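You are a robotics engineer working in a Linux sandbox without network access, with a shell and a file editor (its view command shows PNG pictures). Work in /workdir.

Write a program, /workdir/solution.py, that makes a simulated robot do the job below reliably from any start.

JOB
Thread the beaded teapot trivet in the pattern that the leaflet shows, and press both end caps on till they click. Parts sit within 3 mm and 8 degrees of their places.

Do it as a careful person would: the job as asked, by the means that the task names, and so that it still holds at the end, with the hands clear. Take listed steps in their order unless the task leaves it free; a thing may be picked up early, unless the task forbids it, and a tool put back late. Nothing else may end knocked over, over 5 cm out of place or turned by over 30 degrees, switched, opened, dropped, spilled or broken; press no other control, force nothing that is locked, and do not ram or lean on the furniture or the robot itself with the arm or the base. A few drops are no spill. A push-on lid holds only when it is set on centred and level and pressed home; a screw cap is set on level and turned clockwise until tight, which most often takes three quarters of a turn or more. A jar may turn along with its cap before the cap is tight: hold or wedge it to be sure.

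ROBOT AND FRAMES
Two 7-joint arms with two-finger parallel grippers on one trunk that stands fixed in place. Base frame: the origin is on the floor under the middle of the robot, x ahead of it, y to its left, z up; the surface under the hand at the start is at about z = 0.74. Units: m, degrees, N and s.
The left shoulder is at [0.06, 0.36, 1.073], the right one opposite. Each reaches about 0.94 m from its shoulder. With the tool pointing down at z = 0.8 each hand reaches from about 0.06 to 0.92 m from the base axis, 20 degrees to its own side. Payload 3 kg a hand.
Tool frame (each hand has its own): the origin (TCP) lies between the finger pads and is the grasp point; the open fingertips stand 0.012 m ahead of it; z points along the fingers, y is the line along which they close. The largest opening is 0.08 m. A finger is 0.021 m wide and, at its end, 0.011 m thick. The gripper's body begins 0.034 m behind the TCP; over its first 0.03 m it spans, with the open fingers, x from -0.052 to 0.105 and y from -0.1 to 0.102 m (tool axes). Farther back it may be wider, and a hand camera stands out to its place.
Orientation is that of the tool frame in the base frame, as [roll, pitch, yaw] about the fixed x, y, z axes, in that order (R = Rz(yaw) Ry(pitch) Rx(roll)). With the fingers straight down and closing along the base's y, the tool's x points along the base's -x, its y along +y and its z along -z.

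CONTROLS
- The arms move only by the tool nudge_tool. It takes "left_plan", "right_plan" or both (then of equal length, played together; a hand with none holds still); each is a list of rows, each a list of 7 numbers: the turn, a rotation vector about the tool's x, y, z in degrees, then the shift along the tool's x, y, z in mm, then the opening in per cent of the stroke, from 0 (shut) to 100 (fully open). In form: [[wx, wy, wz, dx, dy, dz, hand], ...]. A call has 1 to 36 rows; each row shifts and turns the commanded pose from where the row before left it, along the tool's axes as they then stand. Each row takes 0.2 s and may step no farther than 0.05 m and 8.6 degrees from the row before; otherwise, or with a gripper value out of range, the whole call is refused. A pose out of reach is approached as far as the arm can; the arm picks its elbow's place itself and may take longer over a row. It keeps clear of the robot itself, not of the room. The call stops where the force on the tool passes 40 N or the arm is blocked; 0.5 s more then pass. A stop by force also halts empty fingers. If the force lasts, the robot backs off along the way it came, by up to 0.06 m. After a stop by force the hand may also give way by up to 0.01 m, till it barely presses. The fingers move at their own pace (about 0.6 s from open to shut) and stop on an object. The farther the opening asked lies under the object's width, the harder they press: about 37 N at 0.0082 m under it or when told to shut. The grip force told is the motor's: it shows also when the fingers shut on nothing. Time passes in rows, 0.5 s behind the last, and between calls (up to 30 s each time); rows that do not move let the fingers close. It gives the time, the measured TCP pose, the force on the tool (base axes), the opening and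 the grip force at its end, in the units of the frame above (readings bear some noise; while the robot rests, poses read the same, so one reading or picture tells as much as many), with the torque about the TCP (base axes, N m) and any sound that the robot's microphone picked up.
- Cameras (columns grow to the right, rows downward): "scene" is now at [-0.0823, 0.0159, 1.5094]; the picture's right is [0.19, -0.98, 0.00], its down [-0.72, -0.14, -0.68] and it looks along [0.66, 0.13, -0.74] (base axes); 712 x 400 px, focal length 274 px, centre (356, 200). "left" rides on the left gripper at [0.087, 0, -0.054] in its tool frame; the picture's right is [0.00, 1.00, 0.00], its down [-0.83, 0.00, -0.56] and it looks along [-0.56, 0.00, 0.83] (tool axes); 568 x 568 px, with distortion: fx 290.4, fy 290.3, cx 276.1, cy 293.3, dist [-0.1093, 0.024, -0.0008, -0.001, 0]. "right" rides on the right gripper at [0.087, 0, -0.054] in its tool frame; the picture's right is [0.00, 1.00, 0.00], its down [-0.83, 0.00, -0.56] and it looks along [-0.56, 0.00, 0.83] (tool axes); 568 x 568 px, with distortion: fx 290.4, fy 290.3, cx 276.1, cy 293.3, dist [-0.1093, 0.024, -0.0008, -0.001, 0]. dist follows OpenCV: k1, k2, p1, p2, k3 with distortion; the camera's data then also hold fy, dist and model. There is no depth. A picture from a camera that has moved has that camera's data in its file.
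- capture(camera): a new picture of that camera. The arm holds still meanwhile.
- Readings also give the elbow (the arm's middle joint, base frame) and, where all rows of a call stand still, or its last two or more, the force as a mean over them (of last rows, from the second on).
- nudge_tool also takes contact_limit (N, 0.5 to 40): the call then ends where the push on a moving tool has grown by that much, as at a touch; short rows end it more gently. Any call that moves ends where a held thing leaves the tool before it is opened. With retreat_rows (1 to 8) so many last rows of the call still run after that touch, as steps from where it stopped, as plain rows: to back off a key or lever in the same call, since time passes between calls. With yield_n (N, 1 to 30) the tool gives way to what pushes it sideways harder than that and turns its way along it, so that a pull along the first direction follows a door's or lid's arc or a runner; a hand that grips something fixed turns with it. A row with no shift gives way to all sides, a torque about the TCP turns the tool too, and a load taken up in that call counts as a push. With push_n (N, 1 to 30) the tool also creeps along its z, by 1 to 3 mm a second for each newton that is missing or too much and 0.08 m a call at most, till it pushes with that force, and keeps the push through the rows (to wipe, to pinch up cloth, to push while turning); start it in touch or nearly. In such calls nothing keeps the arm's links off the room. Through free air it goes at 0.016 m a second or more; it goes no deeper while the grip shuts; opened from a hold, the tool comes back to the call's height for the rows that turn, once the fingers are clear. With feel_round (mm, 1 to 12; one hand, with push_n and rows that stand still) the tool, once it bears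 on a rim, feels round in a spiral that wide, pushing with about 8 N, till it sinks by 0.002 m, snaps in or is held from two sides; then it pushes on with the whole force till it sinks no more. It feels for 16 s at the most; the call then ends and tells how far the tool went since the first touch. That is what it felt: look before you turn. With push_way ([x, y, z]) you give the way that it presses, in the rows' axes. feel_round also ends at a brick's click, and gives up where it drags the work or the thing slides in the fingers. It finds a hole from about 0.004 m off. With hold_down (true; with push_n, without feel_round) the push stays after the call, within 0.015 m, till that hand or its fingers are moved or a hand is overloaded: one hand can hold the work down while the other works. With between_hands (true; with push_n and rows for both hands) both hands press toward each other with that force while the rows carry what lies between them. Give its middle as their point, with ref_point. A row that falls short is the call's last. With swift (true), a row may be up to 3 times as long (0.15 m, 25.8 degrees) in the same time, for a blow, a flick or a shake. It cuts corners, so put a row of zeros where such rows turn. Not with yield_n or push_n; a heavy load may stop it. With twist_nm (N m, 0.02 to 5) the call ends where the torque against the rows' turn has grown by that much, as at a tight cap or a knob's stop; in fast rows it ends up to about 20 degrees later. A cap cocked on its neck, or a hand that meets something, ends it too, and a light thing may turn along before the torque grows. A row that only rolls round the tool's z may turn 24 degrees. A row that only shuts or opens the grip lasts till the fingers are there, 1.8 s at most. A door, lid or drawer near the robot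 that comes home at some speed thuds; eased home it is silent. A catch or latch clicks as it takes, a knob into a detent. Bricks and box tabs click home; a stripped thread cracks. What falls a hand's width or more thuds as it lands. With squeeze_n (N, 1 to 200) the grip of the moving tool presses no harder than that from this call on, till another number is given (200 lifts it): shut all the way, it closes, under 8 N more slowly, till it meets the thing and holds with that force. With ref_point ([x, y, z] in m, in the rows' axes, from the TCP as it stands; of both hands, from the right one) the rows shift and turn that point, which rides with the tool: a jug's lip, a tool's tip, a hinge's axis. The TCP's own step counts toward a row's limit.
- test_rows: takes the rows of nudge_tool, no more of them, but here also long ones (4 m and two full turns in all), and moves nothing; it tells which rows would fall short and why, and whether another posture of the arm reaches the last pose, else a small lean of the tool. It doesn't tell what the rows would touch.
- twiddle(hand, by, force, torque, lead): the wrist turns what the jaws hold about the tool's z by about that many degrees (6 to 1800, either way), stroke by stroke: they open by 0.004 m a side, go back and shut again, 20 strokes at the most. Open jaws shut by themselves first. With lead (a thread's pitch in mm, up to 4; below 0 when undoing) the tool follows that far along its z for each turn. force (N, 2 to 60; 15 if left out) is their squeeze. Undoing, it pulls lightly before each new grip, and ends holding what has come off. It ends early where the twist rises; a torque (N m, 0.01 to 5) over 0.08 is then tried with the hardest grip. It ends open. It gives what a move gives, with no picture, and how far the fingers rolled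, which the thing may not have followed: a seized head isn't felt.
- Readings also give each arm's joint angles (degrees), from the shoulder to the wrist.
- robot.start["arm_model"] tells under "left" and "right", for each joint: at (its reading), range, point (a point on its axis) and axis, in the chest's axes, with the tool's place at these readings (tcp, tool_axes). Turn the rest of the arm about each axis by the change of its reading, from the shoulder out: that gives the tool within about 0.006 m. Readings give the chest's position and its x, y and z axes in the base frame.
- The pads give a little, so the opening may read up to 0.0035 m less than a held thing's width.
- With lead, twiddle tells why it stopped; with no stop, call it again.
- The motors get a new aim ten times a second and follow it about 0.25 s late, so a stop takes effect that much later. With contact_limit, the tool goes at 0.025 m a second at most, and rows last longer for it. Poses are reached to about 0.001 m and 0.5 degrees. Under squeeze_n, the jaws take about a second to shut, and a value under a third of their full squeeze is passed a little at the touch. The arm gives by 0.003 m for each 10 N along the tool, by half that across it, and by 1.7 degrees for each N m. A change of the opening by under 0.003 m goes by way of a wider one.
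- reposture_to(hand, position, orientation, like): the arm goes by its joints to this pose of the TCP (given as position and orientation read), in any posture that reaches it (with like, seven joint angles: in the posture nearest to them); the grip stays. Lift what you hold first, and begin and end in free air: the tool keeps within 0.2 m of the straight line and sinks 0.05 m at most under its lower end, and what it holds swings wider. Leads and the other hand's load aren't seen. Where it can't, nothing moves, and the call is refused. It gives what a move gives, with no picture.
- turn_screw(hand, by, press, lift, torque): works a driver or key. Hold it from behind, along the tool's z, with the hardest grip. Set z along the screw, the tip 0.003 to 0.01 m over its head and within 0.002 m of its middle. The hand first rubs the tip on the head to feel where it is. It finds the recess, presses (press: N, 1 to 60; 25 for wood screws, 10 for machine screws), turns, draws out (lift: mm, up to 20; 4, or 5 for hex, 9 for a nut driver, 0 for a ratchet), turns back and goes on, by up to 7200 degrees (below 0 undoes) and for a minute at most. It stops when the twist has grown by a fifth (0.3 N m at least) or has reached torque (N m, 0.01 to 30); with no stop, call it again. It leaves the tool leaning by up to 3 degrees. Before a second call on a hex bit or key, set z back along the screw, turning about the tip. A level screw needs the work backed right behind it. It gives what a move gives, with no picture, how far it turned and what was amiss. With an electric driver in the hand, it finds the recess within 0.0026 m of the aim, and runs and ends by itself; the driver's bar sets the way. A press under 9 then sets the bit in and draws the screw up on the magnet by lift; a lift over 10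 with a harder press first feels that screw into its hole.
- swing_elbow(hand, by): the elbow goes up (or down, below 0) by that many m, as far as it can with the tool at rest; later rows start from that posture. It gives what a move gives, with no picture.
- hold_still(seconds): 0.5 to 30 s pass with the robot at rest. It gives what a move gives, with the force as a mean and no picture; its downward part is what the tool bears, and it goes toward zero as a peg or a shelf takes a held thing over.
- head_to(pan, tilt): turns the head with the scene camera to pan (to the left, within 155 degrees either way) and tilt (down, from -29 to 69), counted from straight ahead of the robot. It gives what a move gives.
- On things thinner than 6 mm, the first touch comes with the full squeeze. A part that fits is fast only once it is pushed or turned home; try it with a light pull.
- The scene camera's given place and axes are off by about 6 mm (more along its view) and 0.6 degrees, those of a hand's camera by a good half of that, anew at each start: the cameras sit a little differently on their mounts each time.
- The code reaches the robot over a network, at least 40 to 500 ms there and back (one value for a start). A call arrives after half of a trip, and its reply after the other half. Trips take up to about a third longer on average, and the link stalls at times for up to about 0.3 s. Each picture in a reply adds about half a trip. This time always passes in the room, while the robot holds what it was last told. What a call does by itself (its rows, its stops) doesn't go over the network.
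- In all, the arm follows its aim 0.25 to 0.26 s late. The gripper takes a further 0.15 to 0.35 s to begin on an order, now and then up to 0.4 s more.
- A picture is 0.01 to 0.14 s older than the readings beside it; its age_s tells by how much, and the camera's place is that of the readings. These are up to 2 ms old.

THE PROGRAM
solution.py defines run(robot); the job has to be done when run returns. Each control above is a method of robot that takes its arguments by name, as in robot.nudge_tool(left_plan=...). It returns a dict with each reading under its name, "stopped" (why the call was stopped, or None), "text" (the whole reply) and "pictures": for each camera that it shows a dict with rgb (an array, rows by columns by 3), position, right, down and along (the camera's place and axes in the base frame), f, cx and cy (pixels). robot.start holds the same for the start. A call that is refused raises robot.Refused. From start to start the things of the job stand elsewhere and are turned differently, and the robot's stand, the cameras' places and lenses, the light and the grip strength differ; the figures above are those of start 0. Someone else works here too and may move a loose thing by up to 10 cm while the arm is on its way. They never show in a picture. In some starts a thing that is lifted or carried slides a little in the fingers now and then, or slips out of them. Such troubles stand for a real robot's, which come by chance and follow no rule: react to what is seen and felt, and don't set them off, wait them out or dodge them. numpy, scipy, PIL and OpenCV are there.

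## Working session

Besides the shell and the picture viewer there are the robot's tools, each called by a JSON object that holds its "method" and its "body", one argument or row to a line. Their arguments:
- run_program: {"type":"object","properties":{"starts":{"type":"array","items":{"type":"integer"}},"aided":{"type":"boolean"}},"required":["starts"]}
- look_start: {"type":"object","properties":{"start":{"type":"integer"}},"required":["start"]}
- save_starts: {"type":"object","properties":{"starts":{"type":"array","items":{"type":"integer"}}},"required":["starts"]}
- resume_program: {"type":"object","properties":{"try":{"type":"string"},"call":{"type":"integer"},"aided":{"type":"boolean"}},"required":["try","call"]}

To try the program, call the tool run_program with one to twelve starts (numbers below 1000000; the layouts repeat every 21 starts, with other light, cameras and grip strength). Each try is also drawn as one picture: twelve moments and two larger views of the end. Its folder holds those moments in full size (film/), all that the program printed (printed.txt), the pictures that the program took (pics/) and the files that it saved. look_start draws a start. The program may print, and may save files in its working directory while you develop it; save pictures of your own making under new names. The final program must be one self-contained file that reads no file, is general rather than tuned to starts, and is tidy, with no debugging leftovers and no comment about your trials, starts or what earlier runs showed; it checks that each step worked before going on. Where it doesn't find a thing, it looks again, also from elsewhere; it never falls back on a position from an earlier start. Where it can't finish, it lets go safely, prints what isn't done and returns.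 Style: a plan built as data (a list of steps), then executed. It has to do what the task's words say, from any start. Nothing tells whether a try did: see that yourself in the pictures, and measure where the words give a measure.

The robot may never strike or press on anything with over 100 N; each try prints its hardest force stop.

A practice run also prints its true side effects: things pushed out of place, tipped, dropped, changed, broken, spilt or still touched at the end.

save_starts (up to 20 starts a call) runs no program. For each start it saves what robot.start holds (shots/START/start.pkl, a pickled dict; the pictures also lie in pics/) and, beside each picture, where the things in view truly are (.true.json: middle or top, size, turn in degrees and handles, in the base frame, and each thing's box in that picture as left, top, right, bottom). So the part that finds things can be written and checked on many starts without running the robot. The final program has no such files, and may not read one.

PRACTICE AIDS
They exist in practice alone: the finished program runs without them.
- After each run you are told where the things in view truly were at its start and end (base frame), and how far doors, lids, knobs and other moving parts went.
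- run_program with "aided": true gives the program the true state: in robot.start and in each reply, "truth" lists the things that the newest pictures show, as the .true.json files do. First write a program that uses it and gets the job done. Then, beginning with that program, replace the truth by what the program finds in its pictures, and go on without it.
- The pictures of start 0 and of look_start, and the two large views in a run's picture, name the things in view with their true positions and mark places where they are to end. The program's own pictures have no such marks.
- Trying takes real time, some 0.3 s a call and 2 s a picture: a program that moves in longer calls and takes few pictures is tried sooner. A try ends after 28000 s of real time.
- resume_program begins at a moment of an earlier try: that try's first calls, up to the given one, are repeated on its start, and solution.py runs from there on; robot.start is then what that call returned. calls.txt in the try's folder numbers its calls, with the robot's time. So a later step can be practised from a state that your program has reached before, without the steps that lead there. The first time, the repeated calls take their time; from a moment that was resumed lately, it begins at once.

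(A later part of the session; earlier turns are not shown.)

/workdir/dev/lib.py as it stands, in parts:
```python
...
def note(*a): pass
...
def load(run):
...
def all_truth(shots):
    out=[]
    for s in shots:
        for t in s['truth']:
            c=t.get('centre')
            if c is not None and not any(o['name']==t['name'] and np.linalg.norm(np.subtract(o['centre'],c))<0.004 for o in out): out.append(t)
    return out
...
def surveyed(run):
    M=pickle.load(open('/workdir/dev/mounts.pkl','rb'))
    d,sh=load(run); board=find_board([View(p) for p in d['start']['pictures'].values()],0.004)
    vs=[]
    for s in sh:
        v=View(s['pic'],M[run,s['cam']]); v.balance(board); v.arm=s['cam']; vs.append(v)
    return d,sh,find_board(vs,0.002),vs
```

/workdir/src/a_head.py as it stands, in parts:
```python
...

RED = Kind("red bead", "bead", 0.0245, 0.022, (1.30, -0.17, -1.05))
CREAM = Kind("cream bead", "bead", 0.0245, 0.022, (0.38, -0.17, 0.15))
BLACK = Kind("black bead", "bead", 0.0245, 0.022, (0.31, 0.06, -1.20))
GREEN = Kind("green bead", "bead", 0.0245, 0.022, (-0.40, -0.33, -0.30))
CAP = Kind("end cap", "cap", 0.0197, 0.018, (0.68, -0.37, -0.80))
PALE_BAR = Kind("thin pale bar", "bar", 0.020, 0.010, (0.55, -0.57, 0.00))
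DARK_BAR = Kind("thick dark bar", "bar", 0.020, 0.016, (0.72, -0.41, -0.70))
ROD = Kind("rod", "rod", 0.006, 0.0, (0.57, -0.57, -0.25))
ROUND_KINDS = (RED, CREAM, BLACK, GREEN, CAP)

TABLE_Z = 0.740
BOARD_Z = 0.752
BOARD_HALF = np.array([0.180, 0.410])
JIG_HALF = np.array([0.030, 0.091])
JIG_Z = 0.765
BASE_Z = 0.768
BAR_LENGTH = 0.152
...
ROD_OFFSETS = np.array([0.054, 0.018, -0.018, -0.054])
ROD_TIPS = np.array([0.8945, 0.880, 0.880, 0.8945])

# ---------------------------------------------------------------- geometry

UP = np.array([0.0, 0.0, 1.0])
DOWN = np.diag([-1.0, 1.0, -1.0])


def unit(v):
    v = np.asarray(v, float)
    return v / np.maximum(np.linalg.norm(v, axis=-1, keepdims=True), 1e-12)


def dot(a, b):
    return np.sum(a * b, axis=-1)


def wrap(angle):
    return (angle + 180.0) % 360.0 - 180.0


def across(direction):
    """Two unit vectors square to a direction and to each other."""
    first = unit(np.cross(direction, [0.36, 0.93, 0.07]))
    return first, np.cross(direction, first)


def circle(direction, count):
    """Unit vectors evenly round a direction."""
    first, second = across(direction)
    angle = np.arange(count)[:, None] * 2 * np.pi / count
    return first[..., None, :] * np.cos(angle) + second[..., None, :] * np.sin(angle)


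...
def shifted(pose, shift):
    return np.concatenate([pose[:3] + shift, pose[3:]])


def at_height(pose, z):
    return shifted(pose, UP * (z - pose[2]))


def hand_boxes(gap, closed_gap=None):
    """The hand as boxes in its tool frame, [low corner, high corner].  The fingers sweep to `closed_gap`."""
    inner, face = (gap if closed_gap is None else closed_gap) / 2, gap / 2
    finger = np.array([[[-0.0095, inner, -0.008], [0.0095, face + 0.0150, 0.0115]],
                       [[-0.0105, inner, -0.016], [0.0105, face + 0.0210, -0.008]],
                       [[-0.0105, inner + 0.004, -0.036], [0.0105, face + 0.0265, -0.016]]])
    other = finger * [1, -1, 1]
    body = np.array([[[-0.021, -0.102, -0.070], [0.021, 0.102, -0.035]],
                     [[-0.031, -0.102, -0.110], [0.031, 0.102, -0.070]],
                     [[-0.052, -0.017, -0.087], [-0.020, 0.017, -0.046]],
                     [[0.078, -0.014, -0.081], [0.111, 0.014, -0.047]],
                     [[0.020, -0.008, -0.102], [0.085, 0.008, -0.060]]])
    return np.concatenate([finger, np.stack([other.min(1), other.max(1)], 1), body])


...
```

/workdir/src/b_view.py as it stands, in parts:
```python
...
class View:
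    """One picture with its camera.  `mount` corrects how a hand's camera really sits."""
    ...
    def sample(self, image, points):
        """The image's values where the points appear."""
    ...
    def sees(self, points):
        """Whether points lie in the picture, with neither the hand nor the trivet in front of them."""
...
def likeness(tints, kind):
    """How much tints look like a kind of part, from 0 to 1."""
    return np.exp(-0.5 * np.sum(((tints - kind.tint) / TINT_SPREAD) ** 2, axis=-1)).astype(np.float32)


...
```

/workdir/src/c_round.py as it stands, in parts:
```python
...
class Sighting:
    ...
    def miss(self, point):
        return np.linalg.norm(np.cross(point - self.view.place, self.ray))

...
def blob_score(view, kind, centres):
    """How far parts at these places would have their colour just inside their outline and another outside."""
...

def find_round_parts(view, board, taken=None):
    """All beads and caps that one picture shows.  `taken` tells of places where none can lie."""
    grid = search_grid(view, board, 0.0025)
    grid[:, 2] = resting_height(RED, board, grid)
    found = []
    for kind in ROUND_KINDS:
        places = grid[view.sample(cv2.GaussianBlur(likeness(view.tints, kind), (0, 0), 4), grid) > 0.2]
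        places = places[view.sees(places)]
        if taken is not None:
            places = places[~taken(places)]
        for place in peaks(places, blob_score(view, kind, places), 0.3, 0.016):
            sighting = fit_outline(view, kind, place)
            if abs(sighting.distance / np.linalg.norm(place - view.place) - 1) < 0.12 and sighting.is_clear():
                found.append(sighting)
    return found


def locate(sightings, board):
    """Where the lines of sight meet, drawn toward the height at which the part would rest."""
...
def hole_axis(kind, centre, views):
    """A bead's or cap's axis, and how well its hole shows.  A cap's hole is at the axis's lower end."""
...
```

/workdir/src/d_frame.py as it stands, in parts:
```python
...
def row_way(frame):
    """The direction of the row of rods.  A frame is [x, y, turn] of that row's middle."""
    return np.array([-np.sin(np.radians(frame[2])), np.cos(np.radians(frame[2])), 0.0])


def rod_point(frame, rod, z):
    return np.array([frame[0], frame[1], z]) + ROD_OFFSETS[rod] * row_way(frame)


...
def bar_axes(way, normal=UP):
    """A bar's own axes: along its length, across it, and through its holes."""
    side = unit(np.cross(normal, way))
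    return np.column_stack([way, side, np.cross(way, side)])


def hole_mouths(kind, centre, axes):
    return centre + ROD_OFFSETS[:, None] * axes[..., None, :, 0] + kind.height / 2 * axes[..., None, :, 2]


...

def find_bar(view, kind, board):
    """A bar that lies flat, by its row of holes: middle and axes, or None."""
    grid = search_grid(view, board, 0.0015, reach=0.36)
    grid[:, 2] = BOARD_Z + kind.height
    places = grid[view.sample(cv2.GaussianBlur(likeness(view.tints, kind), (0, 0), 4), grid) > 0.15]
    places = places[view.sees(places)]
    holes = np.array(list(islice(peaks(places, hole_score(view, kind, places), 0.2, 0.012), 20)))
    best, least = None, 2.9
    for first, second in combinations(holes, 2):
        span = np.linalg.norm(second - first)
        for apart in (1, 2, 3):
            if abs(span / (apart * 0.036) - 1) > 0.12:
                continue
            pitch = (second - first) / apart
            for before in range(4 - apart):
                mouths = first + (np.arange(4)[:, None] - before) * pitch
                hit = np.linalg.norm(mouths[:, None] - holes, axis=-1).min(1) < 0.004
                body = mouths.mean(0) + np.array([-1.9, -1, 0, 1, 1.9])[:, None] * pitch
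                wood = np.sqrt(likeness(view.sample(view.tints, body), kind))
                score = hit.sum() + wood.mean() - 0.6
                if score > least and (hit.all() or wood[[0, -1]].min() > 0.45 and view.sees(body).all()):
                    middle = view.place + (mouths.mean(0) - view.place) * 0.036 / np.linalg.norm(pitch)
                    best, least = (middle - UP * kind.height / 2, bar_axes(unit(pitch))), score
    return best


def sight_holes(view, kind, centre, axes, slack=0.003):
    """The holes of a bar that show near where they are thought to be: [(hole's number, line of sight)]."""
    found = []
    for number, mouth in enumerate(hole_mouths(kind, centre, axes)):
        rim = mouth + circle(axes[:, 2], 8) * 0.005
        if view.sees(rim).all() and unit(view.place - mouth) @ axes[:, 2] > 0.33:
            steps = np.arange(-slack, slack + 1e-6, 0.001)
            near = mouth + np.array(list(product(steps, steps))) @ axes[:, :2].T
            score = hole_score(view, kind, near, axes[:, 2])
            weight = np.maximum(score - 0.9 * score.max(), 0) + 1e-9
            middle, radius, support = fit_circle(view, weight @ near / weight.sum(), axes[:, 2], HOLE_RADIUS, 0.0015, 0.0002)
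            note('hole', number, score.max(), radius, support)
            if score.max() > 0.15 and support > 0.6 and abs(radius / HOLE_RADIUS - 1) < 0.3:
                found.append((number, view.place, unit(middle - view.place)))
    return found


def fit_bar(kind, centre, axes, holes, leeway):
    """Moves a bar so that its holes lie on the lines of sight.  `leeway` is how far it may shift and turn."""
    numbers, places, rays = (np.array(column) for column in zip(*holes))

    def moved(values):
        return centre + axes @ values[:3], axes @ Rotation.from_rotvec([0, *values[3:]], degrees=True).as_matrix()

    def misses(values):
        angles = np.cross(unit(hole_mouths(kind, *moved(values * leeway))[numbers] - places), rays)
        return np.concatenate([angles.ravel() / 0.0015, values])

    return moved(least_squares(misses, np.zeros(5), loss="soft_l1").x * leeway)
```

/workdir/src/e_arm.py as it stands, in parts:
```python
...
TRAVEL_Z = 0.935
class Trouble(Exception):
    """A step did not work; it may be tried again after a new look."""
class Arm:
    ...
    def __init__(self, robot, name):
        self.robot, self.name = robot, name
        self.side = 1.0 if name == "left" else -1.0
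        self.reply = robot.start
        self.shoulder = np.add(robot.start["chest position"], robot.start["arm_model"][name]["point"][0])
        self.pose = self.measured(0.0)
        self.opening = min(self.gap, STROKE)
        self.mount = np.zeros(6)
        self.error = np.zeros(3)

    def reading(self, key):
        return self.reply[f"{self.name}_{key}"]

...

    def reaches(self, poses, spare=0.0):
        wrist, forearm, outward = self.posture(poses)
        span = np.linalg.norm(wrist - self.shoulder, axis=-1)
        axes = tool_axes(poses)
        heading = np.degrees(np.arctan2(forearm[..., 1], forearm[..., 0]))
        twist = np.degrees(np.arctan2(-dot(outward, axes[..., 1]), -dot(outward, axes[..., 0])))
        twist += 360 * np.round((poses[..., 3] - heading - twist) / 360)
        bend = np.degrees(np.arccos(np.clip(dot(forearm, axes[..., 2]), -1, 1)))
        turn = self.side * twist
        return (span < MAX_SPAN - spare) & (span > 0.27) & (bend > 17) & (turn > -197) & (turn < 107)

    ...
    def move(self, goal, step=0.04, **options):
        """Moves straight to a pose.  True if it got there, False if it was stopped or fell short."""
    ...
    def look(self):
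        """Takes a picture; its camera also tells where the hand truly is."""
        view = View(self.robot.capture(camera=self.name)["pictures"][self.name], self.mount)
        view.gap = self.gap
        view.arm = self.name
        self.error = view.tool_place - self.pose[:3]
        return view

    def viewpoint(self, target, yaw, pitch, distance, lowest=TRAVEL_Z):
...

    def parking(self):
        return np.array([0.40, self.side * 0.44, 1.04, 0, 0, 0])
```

View /tmp/a.png

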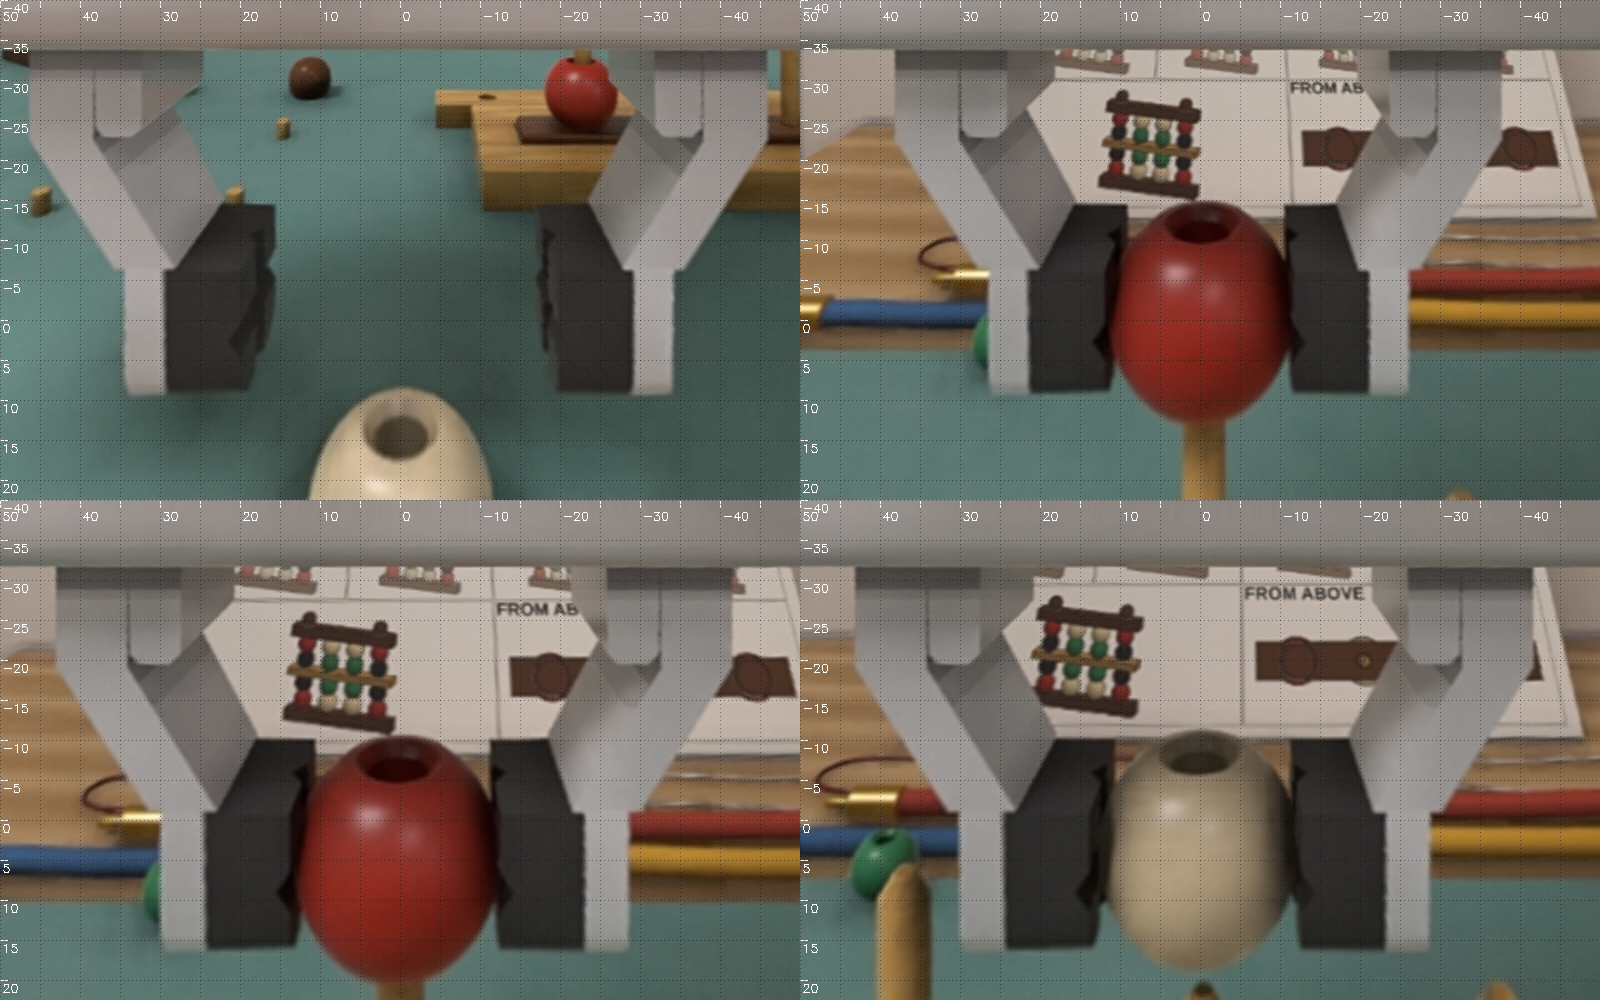

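View /tmp/b.png

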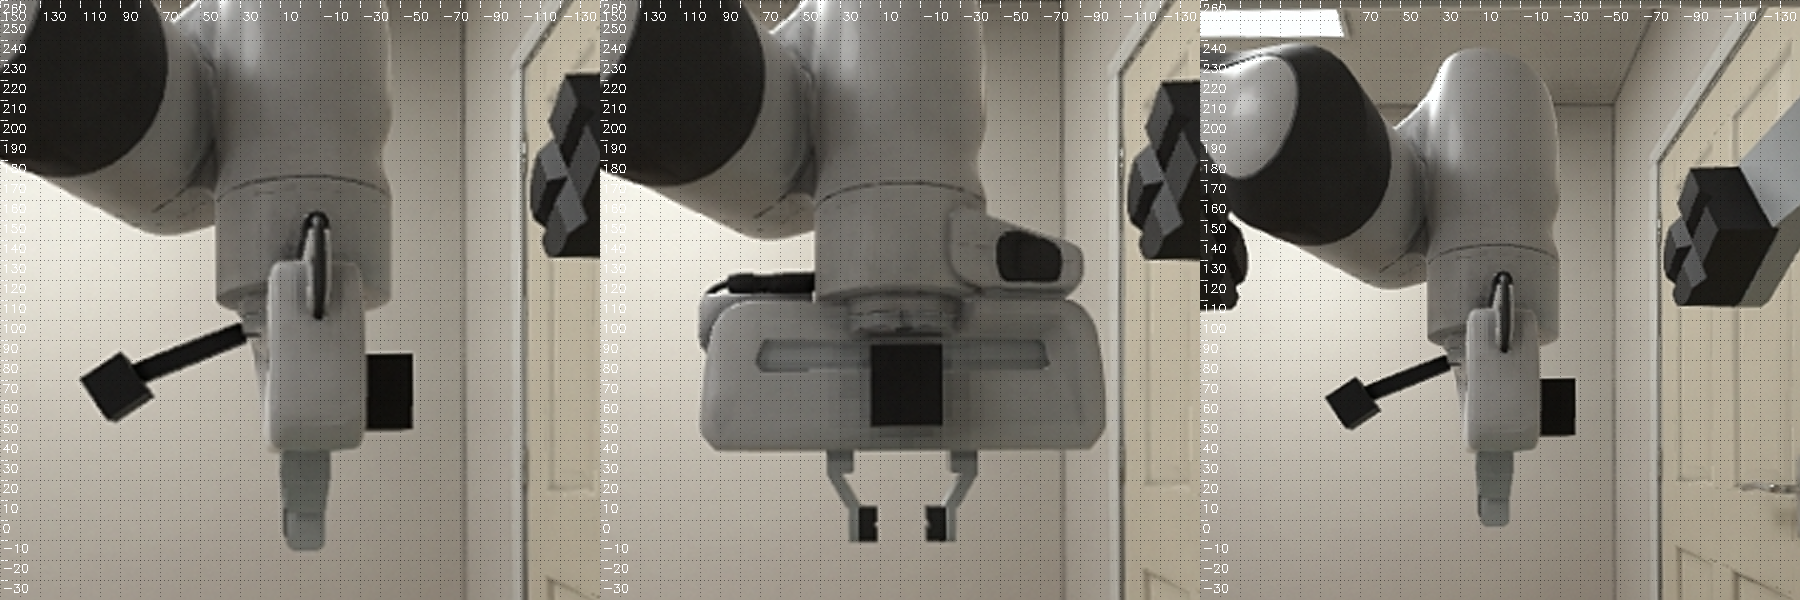

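```bash
cd /workdir; python3 - <<'E'
s=open('src/a_head.py').read()
s=s.replace("""                     [[0.020, -0.008, -0.102], [0.085, 0.008, -0.060]]])""","""                     [[0.020, -0.008, -0.102], [0.085, 0.008, -0.066]],
                     [[-0.025, -0.100, -0.155], [0.025, 0.100, -0.110]]])""")
s=s.replace("""ROD_TIPS = np.array([0.8945, 0.880, 0.880, 0.8945])
""","""ROD_TIPS = np.array([0.8945, 0.880, 0.880, 0.8945])

# What stands on and behind the board, measured from the board's middle.
JIG_PLACE = np.array([-0.030, 0.0])
PEGS = [(x, side * y) for x in (0.0, -0.060, -0.120) for y in (0.165, 0.223, 0.281) for side in (-1, 1)
        if (x, y) != (0.0, 0.281)]
ROPES = [(0.213, 0.057, 0.281, 0.0078), (0.213, 0.041, 0.299, 0.0032), (0.213, -0.327, -0.014, 0.0078),
         (0.213, -0.346, 0.004, 0.0032), (0.243, -0.203, 0.203, 0.0078)]  # x, from y, to y, radius
LEAFLET_X = 0.300

# The leaflet, from the bottom up: a part and its rod, counted from the left; a bar goes on all four.
PATTERN = [(RED, 0), (CREAM, 1), (CREAM, 2), (RED, 3),
           (BLACK, 0), (GREEN, 1), (GREEN, 2), (BLACK, 3),
           (PALE_BAR, None),
           (BLACK, 0), (GREEN, 1), (GREEN, 2), (BLACK, 3),
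           (RED, 0), (CREAM, 1), (CREAM, 2), (RED, 3),
           (DARK_BAR, None),
           (CAP, 0), (CAP, 3)]
""")
s=s.replace('''def across(direction):''','''def angle_between(a, b):
    return np.degrees(np.arccos(np.clip(dot(a, b), -1, 1)))


def across(direction):''')
s=s.replace("0.0245, 0.022","0.0244, 0.022")
open('src/a_head.py','w').write(s)

s=open('src/d_frame.py').read()
s=s.replace('''def find_bar(view, kind, board):
    """A bar that lies flat, by its row of holes: middle and axes, or None."""''','''def find_bar(view, kind, board, taken):
    """A bar that lies flat, by its row of holes: middle and axes, or None."""''')
s=s.replace('''    places = places[view.sees(places)]
    holes =''','''    places = places[view.sees(places) & ~taken(places)]
    holes =''')
s=s.replace("            note('hole', number, score.max(), radius, support)\n","")
s=s.replace('''    return moved(least_squares(misses, np.zeros(5), loss="soft_l1").x * leeway)
''','''    centre_now, axes_now = moved(least_squares(misses, np.zeros(5), loss="cauchy").x * leeway)
    missed = np.linalg.norm(np.cross(hole_mouths(kind, centre_now, axes_now)[numbers] - places, rays), axis=1)
    return centre_now, axes_now, [hole for hole, miss in zip(holes, missed) if miss < 0.0015]


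def bar_end_heights(view, kind, frame, seat):
    """How far each end of a threaded bar is above its seat, seen from the front; None where it is not seen."""
    way = row_way(frame)
    front = unit(np.cross(UP, way))
    front *= np.sign(front @ (view.place - rod_point(frame, 0, seat)))
    lifts = np.arange(-0.008, 0.09, 0.0005)
    lower, upper = front * 0.01 - UP * kind.height / 2, -front * 0.01 + UP * kind.height / 2
    shares = np.array([-0.2, -0.1, 0.1, 0.2, 0.5, 0.8, 0.9, 1.1, 1.2])[:, None]
    weights = np.array([-0.25, -0.25, 0.2, 0.2, 0.2, 0.2, 0.2, -0.25, -0.25])
    heights = []
    for side in (1, -1):
        ends = np.array([frame[0], frame[1], seat]) + side * np.array([0.070, 0.073])[:, None] * way
        points = ends[:, None, None] + lifts[:, None, None] * UP + lower + shares * (upper - lower)
        score = (likeness(view.sample(view.tints, points), kind) ** 0.25 * view.sees(points)).mean(0) @ weights
        weight = np.maximum(score - 0.9 * score.max(), 0) * (np.abs(lifts - lifts[score.argmax()]) < 0.005)
        heights.append(weight @ lifts / weight.sum() if score.max() > 0.35 else None)
    return heights
''')
open('src/d_frame.py','w').write(s)

s=open('src/e_arm.py').read()
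s=s.replace('''        view = View(self.robot.capture(camera=self.name)["pictures"][self.name], self.mount)
        view.gap = self.gap
        view.arm = self.name
        self.error = view.tool_place - self.pose[:3]
        return view
''','''        view = View(self.robot.capture(camera=self.name)["pictures"][self.name], self.mount, self.gap)
        self.error = view.tool_place - self.pose[:3]
        self.misreading = view.tool_place - self.reading("position")
        return view

    def true_place(self):
        return self.reading("position") + self.misreading

    def aim(self, pose):
        """What to command for the hand to be at a pose near its last picture."""
        return shifted(pose, -self.error)

    def go(self, goal, step=0.04):
        """Moves through free air, where nothing ought to stop the hand."""
        for _ in range(3):
            if self.move(goal, step):
                return
            if self.reply["stopped"]:
                raise Trouble(f"the {self.name} hand was stopped: {self.reply['stopped']}")
        raise Trouble(f"the {self.name} hand did not get there")

    def rise(self, height=TRAVEL_Z):
        if self.pose[2] < height - 0.002:
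            self.go(at_height(self.pose, height), 0.03)

    def travel(self, goal, height=TRAVEL_Z):
        """Goes up, across above the trivet, and down to a pose; by way of a nearer place if the reach asks it."""
        self.rise(height)
        above = at_height(goal, max(goal[2], height))
        path = self.pose + np.linspace(0.05, 0.95, 19)[:, None] * (above - self.pose)
        if not self.reaches(path, spare=-0.002, least_bend=5).all():
            near = self.shoulder + unit((above[:3] - self.shoulder) * [1, 1, 0]) * 0.58
            near[2] = max(above[2], self.pose[2])
            for pose in (self.pose, above):
                self.go(np.array([*near, np.clip(pose[3] * self.side, -180, 60) * self.side, 0, 0]))
        self.go(above)
        if above[2] > goal[2]:
            self.go(goal, 0.03)
''')
s=s.replace("        self.error = np.zeros(3)\n","        self.error = self.misreading = np.zeros(3)\n")
s=s.replace("def reaches(self, poses, spare=0.0):","def reaches(self, poses, spare=0.0, least_bend=17):")
s=s.replace("        bend = np.degrees(np.arccos(np.clip(dot(forearm, axes[..., 2]), -1, 1)))\n","        bend = angle_between(forearm, axes[..., 2])\n").replace("(bend > 17)","(bend > least_bend)")
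s=s.replace('''    def parking(self):
        return np.array([0.40, self.side * 0.44, 1.04, 0, 0, 0])
''','''    def park(self):
        rest = np.array([0.40, self.side * 0.44, 1.04, 0, 0, 0])
        if np.linalg.norm(self.pose[:3] - rest[:3]) > 0.02:
            self.travel(rest)
''')
open('src/e_arm.py','w').write(s)
s=open('src/c_round.py').read()
s=s.replace("def find_round_parts(view, board, taken=None):","def find_round_parts(view, board, taken):").replace('''        places = places[view.sees(places)]
        if taken is not None:
            places = places[~taken(places)]
''','''        places = places[view.sees(places) & ~taken(places)]
''')
open('src/c_round.py','w').write(s)
E
cat > src/f_world.py <<'E'
# ---------------------------------------------------------------- what is where


@dataclass(eq=False)
class Part:
    """A loose part.  The last of its axes runs through its hole; a bar's first runs along it."""
    kind: Kind
    centre: np.ndarray
    axes: np.ndarray = field(default_factory=lambda: np.eye(3))
    evidence: list = field(default_factory=list)
    last_view: View = None
    inspected: bool = False

    @property
    def tilt(self):
        return angle_between(self.axes[:, 2], UP)

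    @property
    def trust(self):
        if self.kind.shape == "bar":
            return 3.0
        return sum(4 * (s.support - 0.7) * min(2 * blob_score(s.view, s.kind, s.point), 1) for s in self.evidence)

    def set_axis(self, axis):
        self.axes = np.column_stack([*across(axis), axis])

    def spheres(self, margin):
        """The part as spheres [x, y, z, radius]."""
        if self.kind.shape != "bar":
            return np.array([[*self.centre, self.kind.width / 2 + margin]])
        half = np.array([BAR_LENGTH, self.kind.width, self.kind.height]) / 2 - 0.002
        local = np.array(list(product(np.linspace(-1, 1, 26), np.linspace(-1, 1, 3), (-1, 1)))) * half
        return spheres(self.centre + local @ self.axes.T, 0.0025 + margin)


def spheres(points, radius):
    points = np.asarray(points, float).reshape(-1, 3)
    return np.column_stack([points, np.full(len(points), radius)])


def line(start, end, step=0.004):
    return np.linspace(start, end, int(np.linalg.norm(np.subtract(end, start)) / step) + 2)


def seat_of(step):
    """The height of the middle of the pattern's part at this step, once it is on."""
    kind, rod = PATTERN[step]
    below = [k.height for k, r in PATTERN[:step] if r is None or r == (rod or 0)]
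    return BASE_Z + sum(below) + kind.height / 2


class World:
    """The board, the row of rods with what is on it, and the loose parts."""

    def __init__(self, board):
        self.board = board
        self.frame = np.array([*(board + JIG_PLACE), 0.0])
        self.done = 0
        self.parts = []

    def seated(self, step):
        """The part of a step of the pattern, in its place on the rods."""
        kind, rod = PATTERN[step]
        if rod is None:
            return Part(kind, np.array([*self.frame[:2], seat_of(step)]), bar_axes(row_way(self.frame)))
        return Part(kind, rod_point(self.frame, rod, seat_of(step)))

    def covered(self):
        """Up to what height each rod is filled."""
        return [BASE_Z + sum(k.height for k, r in PATTERN[:self.done] if r in (None, rod)) for rod in range(4)]

    def trivet_box(self):
        low = np.array([self.frame[0] - 0.013, self.frame[1] - 0.078, BASE_Z])
        return np.array([low, [low[0] + 0.026, low[1] + 0.156, max(self.covered()) + 0.001]])

    def wanted(self, kind):
        return sum(k is kind for k, _ in PATTERN[self.done:])

    def loose(self, kind):
        """The parts of a kind that are surely there, the best seen first."""
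        parts = sorted((p for p in self.parts if p.kind is kind), key=lambda p: -p.trust)
        return [p for p in parts if p.trust > 0.9][:self.wanted(kind)]

    def all_loose(self):
        return [part for kind in ROUND_KINDS + BAR_KINDS for part in self.loose(kind)]

    def missing(self):
        return [kind for kind in ROUND_KINDS + BAR_KINDS if len(self.loose(kind)) < self.wanted(kind)]

    def in_jig(self, places):
        return np.all(np.abs(places[..., :2] - self.board - JIG_PLACE) < JIG_HALF + 0.004, axis=-1)

    def taken(self, places):
        """Places where the jig or a bar is, so that no bead or cap can be."""
        taken = self.in_jig(places)
        for bar in (p for p in self.parts if p.kind.shape == "bar"):
            offset = (places - bar.centre) * [1, 1, 0]
            along = offset @ bar.axes[:, 0]
            aside = np.linalg.norm(offset - along[..., None] * bar.axes[:, 0], axis=-1)
            taken = taken | (np.abs(along) < BAR_LENGTH / 2 + 0.004) & (aside < 0.015)
        return taken

    def notice(self, views):
        """Brings the loose parts up to date with new pictures."""
        for kind in BAR_KINDS:
            if self.wanted(kind):
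                self.notice_bar(kind, views)
        for view in views:
            self.notice_round_parts(view)

    def notice_round_parts(self, view):
        for sighting in find_round_parts(view, self.board, self.taken):
            near = [p for p in self.parts if p.kind is sighting.kind and sighting.miss(p.centre) < 0.012]
            part = min(near, key=lambda p: sighting.miss(p.centre), default=None)
            if part is None:
                part = Part(sighting.kind, sighting.point)
                self.parts.append(part)
            elif part.last_view is view:
                continue
            elif sighting.miss(part.centre) > 0.003:
                if sighting.support < 0.85:
                    continue
                part.evidence, part.inspected = [], False
            part.evidence = part.evidence[-5:] + [sighting]
            part.centre, part.last_view = locate(part.evidence, self.board), view
        for part in [p for p in self.parts if p.kind.shape != "bar" and p.last_view is not view]:
            if self.in_plain_sight(view, part, part.centre) and blob_score(view, part.kind, part.centre) < 0.15:
                self.parts.remove(part)

    def in_plain_sight(self, view, part, point):
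        """Whether nothing that is known hides a point of a part from a camera."""
        ray, distance = unit(point - view.place), np.linalg.norm(point - view.place)
        others = self.standing([p for p in self.parts if p is not part], self.done)
        offsets = others[:, :3] - view.place
        hides = (np.linalg.norm(np.cross(offsets, ray), axis=1) < others[:, 3] + 0.002) & (offsets @ ray < distance)
        return distance < 0.33 and ray[2] < -0.5 and not hides.any() and view.sees(point + circle(ray, 8) * 0.012).all()

    def notice_bar(self, kind, views):
        known = next((p for p in self.parts if p.kind is kind), None)
        leeway = np.array([0.01, 0.01, 0.002, 2.0, 8.0])

        def confirmed(centre, axes, slack):
            holes = [hole for view in views if np.linalg.norm(view.place - centre) < 0.36
                     for hole in sight_holes(view, kind, centre, axes, slack)]
            level = bar_axes(unit(axes[:, 0] * [1, 1, 0]))
            resting = np.array([*centre[:2], BOARD_Z + kind.height / 2 if centre[2] > BOARD_Z else centre[2]])
            return fit_bar(kind, resting, level, holes, leeway) if holes else (centre, axes, [])

        def count(holes):
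            return len({number for number, _, _ in holes})

        if known is not None and known.tilt < 30:
            centre, axes, holes = confirmed(known.centre, known.axes, 0.004)
            expected = sum(any(self.in_plain_sight(view, known, mouth) for view in views)
                           for mouth in hole_mouths(kind, known.centre, known.axes))
            if count(holes) >= max(2, expected):
                known.centre, known.axes, known.last_view = centre, axes, views[-1]
                return
            if expected < 2:
                return
        guesses = [guess for view in views if (guess := find_bar(view, kind, self.board, self.in_jig))]
        fits = [confirmed(centre, axes, 0.006) for centre, axes in guesses]
        centre, axes, holes = max(fits, key=lambda fit: len(fit[2]), default=(None, None, []))
        if count(holes) >= 3:
            self.parts = [p for p in self.parts if p is not known] + [Part(kind, centre, axes, last_view=views[-1])]
        elif known is not None and known.tilt < 30:
            self.parts.remove(known)

    def standing(self, parts, steps):
        """The rods, the pattern's first steps on them, and loose parts, as spheres with a safety margin."""
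        rods = [spheres(line(rod_point(self.frame, rod, BASE_Z), rod_point(self.frame, rod, tip - 0.002), 0.005), 0.0055)
                for rod, tip in enumerate(ROD_TIPS)]
        return np.concatenate(rods + [self.seated(step).spheres(0.002) for step in range(steps)]
                              + [part.spheres(0.001) for part in parts])

    def fixtures(self):
        """The jig and the pegs as spheres."""
        middle = self.board + JIG_PLACE
        jig = [[*(middle + (JIG_HALF - 0.002) * (u, v)), JIG_Z - 0.002]
               for u, v in product(np.linspace(-1, 1, 7), np.linspace(-1, 1, 29))]
        pegs = [[*(self.board + peg), BOARD_Z + 0.003] for peg in PEGS]
        return np.concatenate([spheres(jig, 0.0035), spheres(pegs, 0.0045)])

    def surroundings(self):
        """The ropes and the board's edges as spheres."""
        x, y = self.board
        ropes = [spheres(line([x + dx, y + start, TABLE_Z + 0.0078], [x + dx, y + end, TABLE_Z + 0.0078]), radius)
                 for dx, start, end, radius in ROPES]
        corners = [[*(self.board + BOARD_HALF * sign), BOARD_Z] for sign in ((-1, -1), (1, -1), (1, 1), (-1, 1))]
        return np.concatenate(ropes + [spheres(line(a, b, 0.006), 0.0005) for a, b in zip(corners, corners[1:])])

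    def obstacles(self, without, finished=False):
        """All that a hand must keep clear of; with the trivet as it is now, or as it will be."""
        others = [part for part in self.all_loose() if part is not without]
        steps = len(PATTERN) - 1 if finished else self.done
        return np.concatenate([self.standing(others, steps), self.fixtures(), self.surroundings()])
E
sed -i 's/^ROUND_KINDS = (RED, CREAM, BLACK, GREEN, CAP)/&\nBAR_KINDS = (PALE_BAR, DARK_BAR)/' src/a_head.py
cat > /tmp/t.py <<'E'
exec(open('dev/lib.py').read())
F=pickle.load(open('dev/frames.pkl','rb')); W={}
for run in sorted(glob.glob('runs/009_*')):
    d,sh,board,vs=surveyed(run); T=all_truth(sh); t0=time.time()
    w=World(F[run][:2]-JIG_PLACE); w.frame=F[run]; w.notice(vs)
    print(run,round(time.time()-t0,1),[k.name for k in w.missing()])
    for k in ROUND_KINDS+BAR_KINDS:
        ps=[p for p in w.parts if p.kind is k]
        if k is CAP or k.shape=='bar' or len(ps)!=4 or min(p.trust for p in ps)<2: print('   ',k.name,[(np.round(p.centre,3).tolist(),round(float(p.trust),1)) for p in ps])
    for p in w.all_loose():
        if p.kind.shape=='bar': continue
        V=[s.view for s in p.evidence]; a,sc=hole_axis(p.kind,p.centre,V); t=[t for t in T if p.kind.name in t['name'] and np.linalg.norm(p.centre-t['centre'])<0.01]
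        if angle_between(a,UP)>6 or sc<0.3 or (t and t[0]['tilt']>1): print('      axis',p.kind.name,p.centre,a.round(2),angle_between(a,UP).round(),round(sc,2),len(V),t and t[0]['tilt'])
        if p.centre[2]<0.757 and sc>0.3: p.set_axis(a)
    for p in w.parts: p.t=p.trust; p.evidence=[]; p.last_view=None
    W[run]=dict(board=w.board,frame=w.frame,parts=[(p.kind.name,p.centre,p.axes,p.t) for p in w.parts])
pickle.dump(W,open('dev/worlds.pkl','wb'))
E
python3 /tmp/t.py
```

```text
runs/009_start0 19.4 []
    end cap [([0.641, -0.195, 0.76], 4.7), ([0.738, 0.321, 0.76], 7.1)]
    thin pale bar [([0.705, 0.185, 0.756], 3.0)]
    thick dark bar [([0.773, 0.448, 0.76], 3.0)]
      axis red bead [ 0.804  -0.0201  0.7627] [-0.11  0.05  0.99] 7.0 1.06 6 0
      axis red bead [ 0.5525 -0.0734  0.7632] [-0.01  0.02  1.  ] 1.0 1.52 6 2
      axis cream bead [ 0.7258 -0.019   0.7629] [-0.1   0.07  0.99] 7.0 0.61 6 0
      axis cream bead [ 0.8228 -0.0982  0.7631] [-0.11  0.05  0.99] 7.0 0.75 5 0
      axis green bead [0.8573 0.3126 0.7629] [-0.1   0.04  0.99] 6.0 0.67 6 0
      axis end cap [0.7384 0.3206 0.7601] [-0.43  0.86 -0.28] 106.0 0.05 6 []
      axis end cap [ 0.6415 -0.195   0.7601] [ 0.33 -0.9  -0.26] 105.0 0.03 4 []
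runs/009_start1 15.6 []
    end cap [([0.648, -0.015, 0.76], 6.5), ([0.75, 0.178, 0.76], 7.1)]
    thin pale bar [([0.908, 0.168, 0.757], 3.0)]
    thick dark bar [([0.825, 0.213, 0.759], 3.0)]
      axis red bead [ 0.7809 -0.0187  0.7634] [-0.09  0.06  0.99] 6.0 1.11 6 0
      axis cream bead [0.8873 0.3554 0.7635] [-0.13  0.02  0.99] 8.0 0.54 6 0
      axis cream bead [ 0.5575 -0.0909  0.7633] [-0.05  0.04  1.  ] 4.0 0.83 5 4
      axis end cap [0.7504 0.1781 0.7601] [ 0.97  0.14 -0.2 ] 102.0 0.12 6 0
      axis end cap [ 0.648  -0.0148  0.7602] [-0.98  0.17 -0.07] 94.0 0.11 6 []
runs/009_start10 15.3 ['end cap']
    end cap [([0.695, -0.064, 0.76], 7.0), ([0.858, 0.131, 0.75], 0.6)]
    thin pale bar [([0.491, 0.125, 0.756], 3.0)]
    thick dark bar [([0.671, 0.337, 0.76], 3.0)]
      axis red bead [0.7796 0.2214 0.7631] [-0.11  0.06  0.99] 7.0 1.16 6 0
      axis red bead [0.6739 0.04   0.7626] [-0.08  0.07  0.99] 6.0 1.14 6 0
      axis cream bead [0.7658 0.1794 0.7631] [-0.11  0.05  0.99] 7.0 0.62 6 0
      axis cream bead [ 0.7971 -0.004   0.763 ] [-0.13  0.06  0.99] 8.0 0.57 6 0
      axis green bead [0.8318 0.2953 0.7525] [-0.96  0.06  0.28] 74.0 0.35 4 98
      axis end cap [ 0.6948 -0.0641  0.7597] [-0.64 -0.63 -0.44] 116.0 0.02 6 []
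runs/009_start12 17.5 []
    end cap [([0.734, -0.078, 0.76], 7.2), ([0.59, 0.197, 0.76], 6.9)]
    thin pale bar [([0.747, 0.077, 0.757], 3.0)]
    thick dark bar [([0.829, -0.108, 0.76], 3.0)]
      axis black bead [0.8774 0.2258 0.7527] [ 0.84 -0.52  0.13] 83.0 0.52 6 82
      axis end cap [ 0.7336 -0.0782  0.7604] [-0.65 -0.7  -0.29] 107.0 0.03 6 []
      axis end cap [0.5904 0.1966 0.7596] [-0.99 -0.16  0.02] 89.0 0.06 6 []
runs/009_start16 20.7 []
    end cap [([0.787, -0.167, 0.76], 5.9), ([0.693, 0.341, 0.76], 6.3)]
    thin pale bar [([0.703, -0.003, 0.756], 3.0)]
    thick dark bar [([0.76, 0.055, 0.76], 3.0)]
      axis red bead [ 0.7014 -0.1405  0.7628] [-0.09  0.08  0.99] 7.0 1.06 6 0
      axis red bead [ 0.7635 -0.0613  0.7629] [-0.11  0.06  0.99] 7.0 1.05 6 0
      axis green bead [0.8288 0.1207 0.7524] [0.72 0.64 0.25] 75.0 0.07 5 62
      axis end cap [0.6934 0.3407 0.7604] [ 0.91 -0.31 -0.26] 105.0 0.04 6 []
      axis end cap [ 0.7871 -0.1666  0.7604] [-0.25  0.9  -0.35] 111.0 0.04 5 []
runs/009_start19 15.6 []
    end cap [([0.712, 0.003, 0.76], 5.7), ([0.738, 0.068, 0.76], 7.2)]
    thin pale bar [([0.559, 0.108, 0.757], 3.0)]
    thick dark bar [([0.79, -0.168, 0.76], 3.0)]
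      axis red bead [ 0.7679 -0.0429  0.7631] [-0.12  0.06  0.99] 8.0 0.92 6 0
      axis cream bead [0.8178 0.0911 0.7631] [-0.13  0.04  0.99] 8.0 0.53 6 0
      axis end cap [0.7378 0.068  0.7601] [-0.16 -0.97 -0.19] 101.0 0.04 6 []
      axis end cap [0.7118 0.0029 0.7599] [-0.53  0.42 -0.74] 138.0 0.04 6 []
runs/009_start3 14.8 ['thick dark bar']
    end cap [([0.6, -0.114, 0.76], 7.2), ([0.527, 0.038, 0.76], 7.1)]
    thin pale bar [([0.781, -0.09, 0.756], 3.0)]
    thick dark bar []
      axis red bead [0.7874 0.2062 0.7629] [-0.1   0.02  0.99] 6.0 1.23 6 0
      axis red bead [ 0.7642 -0.2803  0.7631] [-0.09  0.08  0.99] 7.0 1.24 5 0
      axis end cap [ 0.6001 -0.114   0.7596] [-0.76  0.59 -0.29] 107.0 0.07 6 []
      axis end cap [0.5273 0.0382 0.7601] [ 0.65 -0.44 -0.62] 128.0 0.04 6 []
runs/009_start6 14.7 ['end cap']
    red bead [([0.747, 0.029, 0.763], 7.2), ([0.521, -0.024, 0.763], 6.7), ([0.611, 0.443, 0.763], 5.3), ([0.908, 0.18, 0.752], 1.5)]
    end cap [([0.837, 0.398, 0.76], 5.9), ([0.882, 0.086, 0.75], 0.4)]
    thin pale bar [([0.573, 0.222, 0.757], 3.0)]
    thick dark bar [([0.822, 0.251, 0.76], 3.0)]
      axis red bead [0.7467 0.0293 0.763 ] [-0.08  0.07  0.99] 6.0 1.09 6 0
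      axis red bead [0.9083 0.1805 0.7523] [-0.45  0.48  0.76] 41.0 0.73 2 43
      axis cream bead [ 0.7418 -0.1297  0.7632] [-0.08  0.07  0.99] 6.0 0.68 6 0
      axis cream bead [ 0.5878 -0.2185  0.7635] [-0.02  0.11  0.99] 6.0 0.8 4 0
      axis green bead [0.8271 0.0041 0.7623] [-0.09  0.07  0.99] 7.0 0.62 6 0
      axis end cap [0.8373 0.3984 0.7602] [0.32 0.95 0.  ] 90.0 0.04 5 []
```

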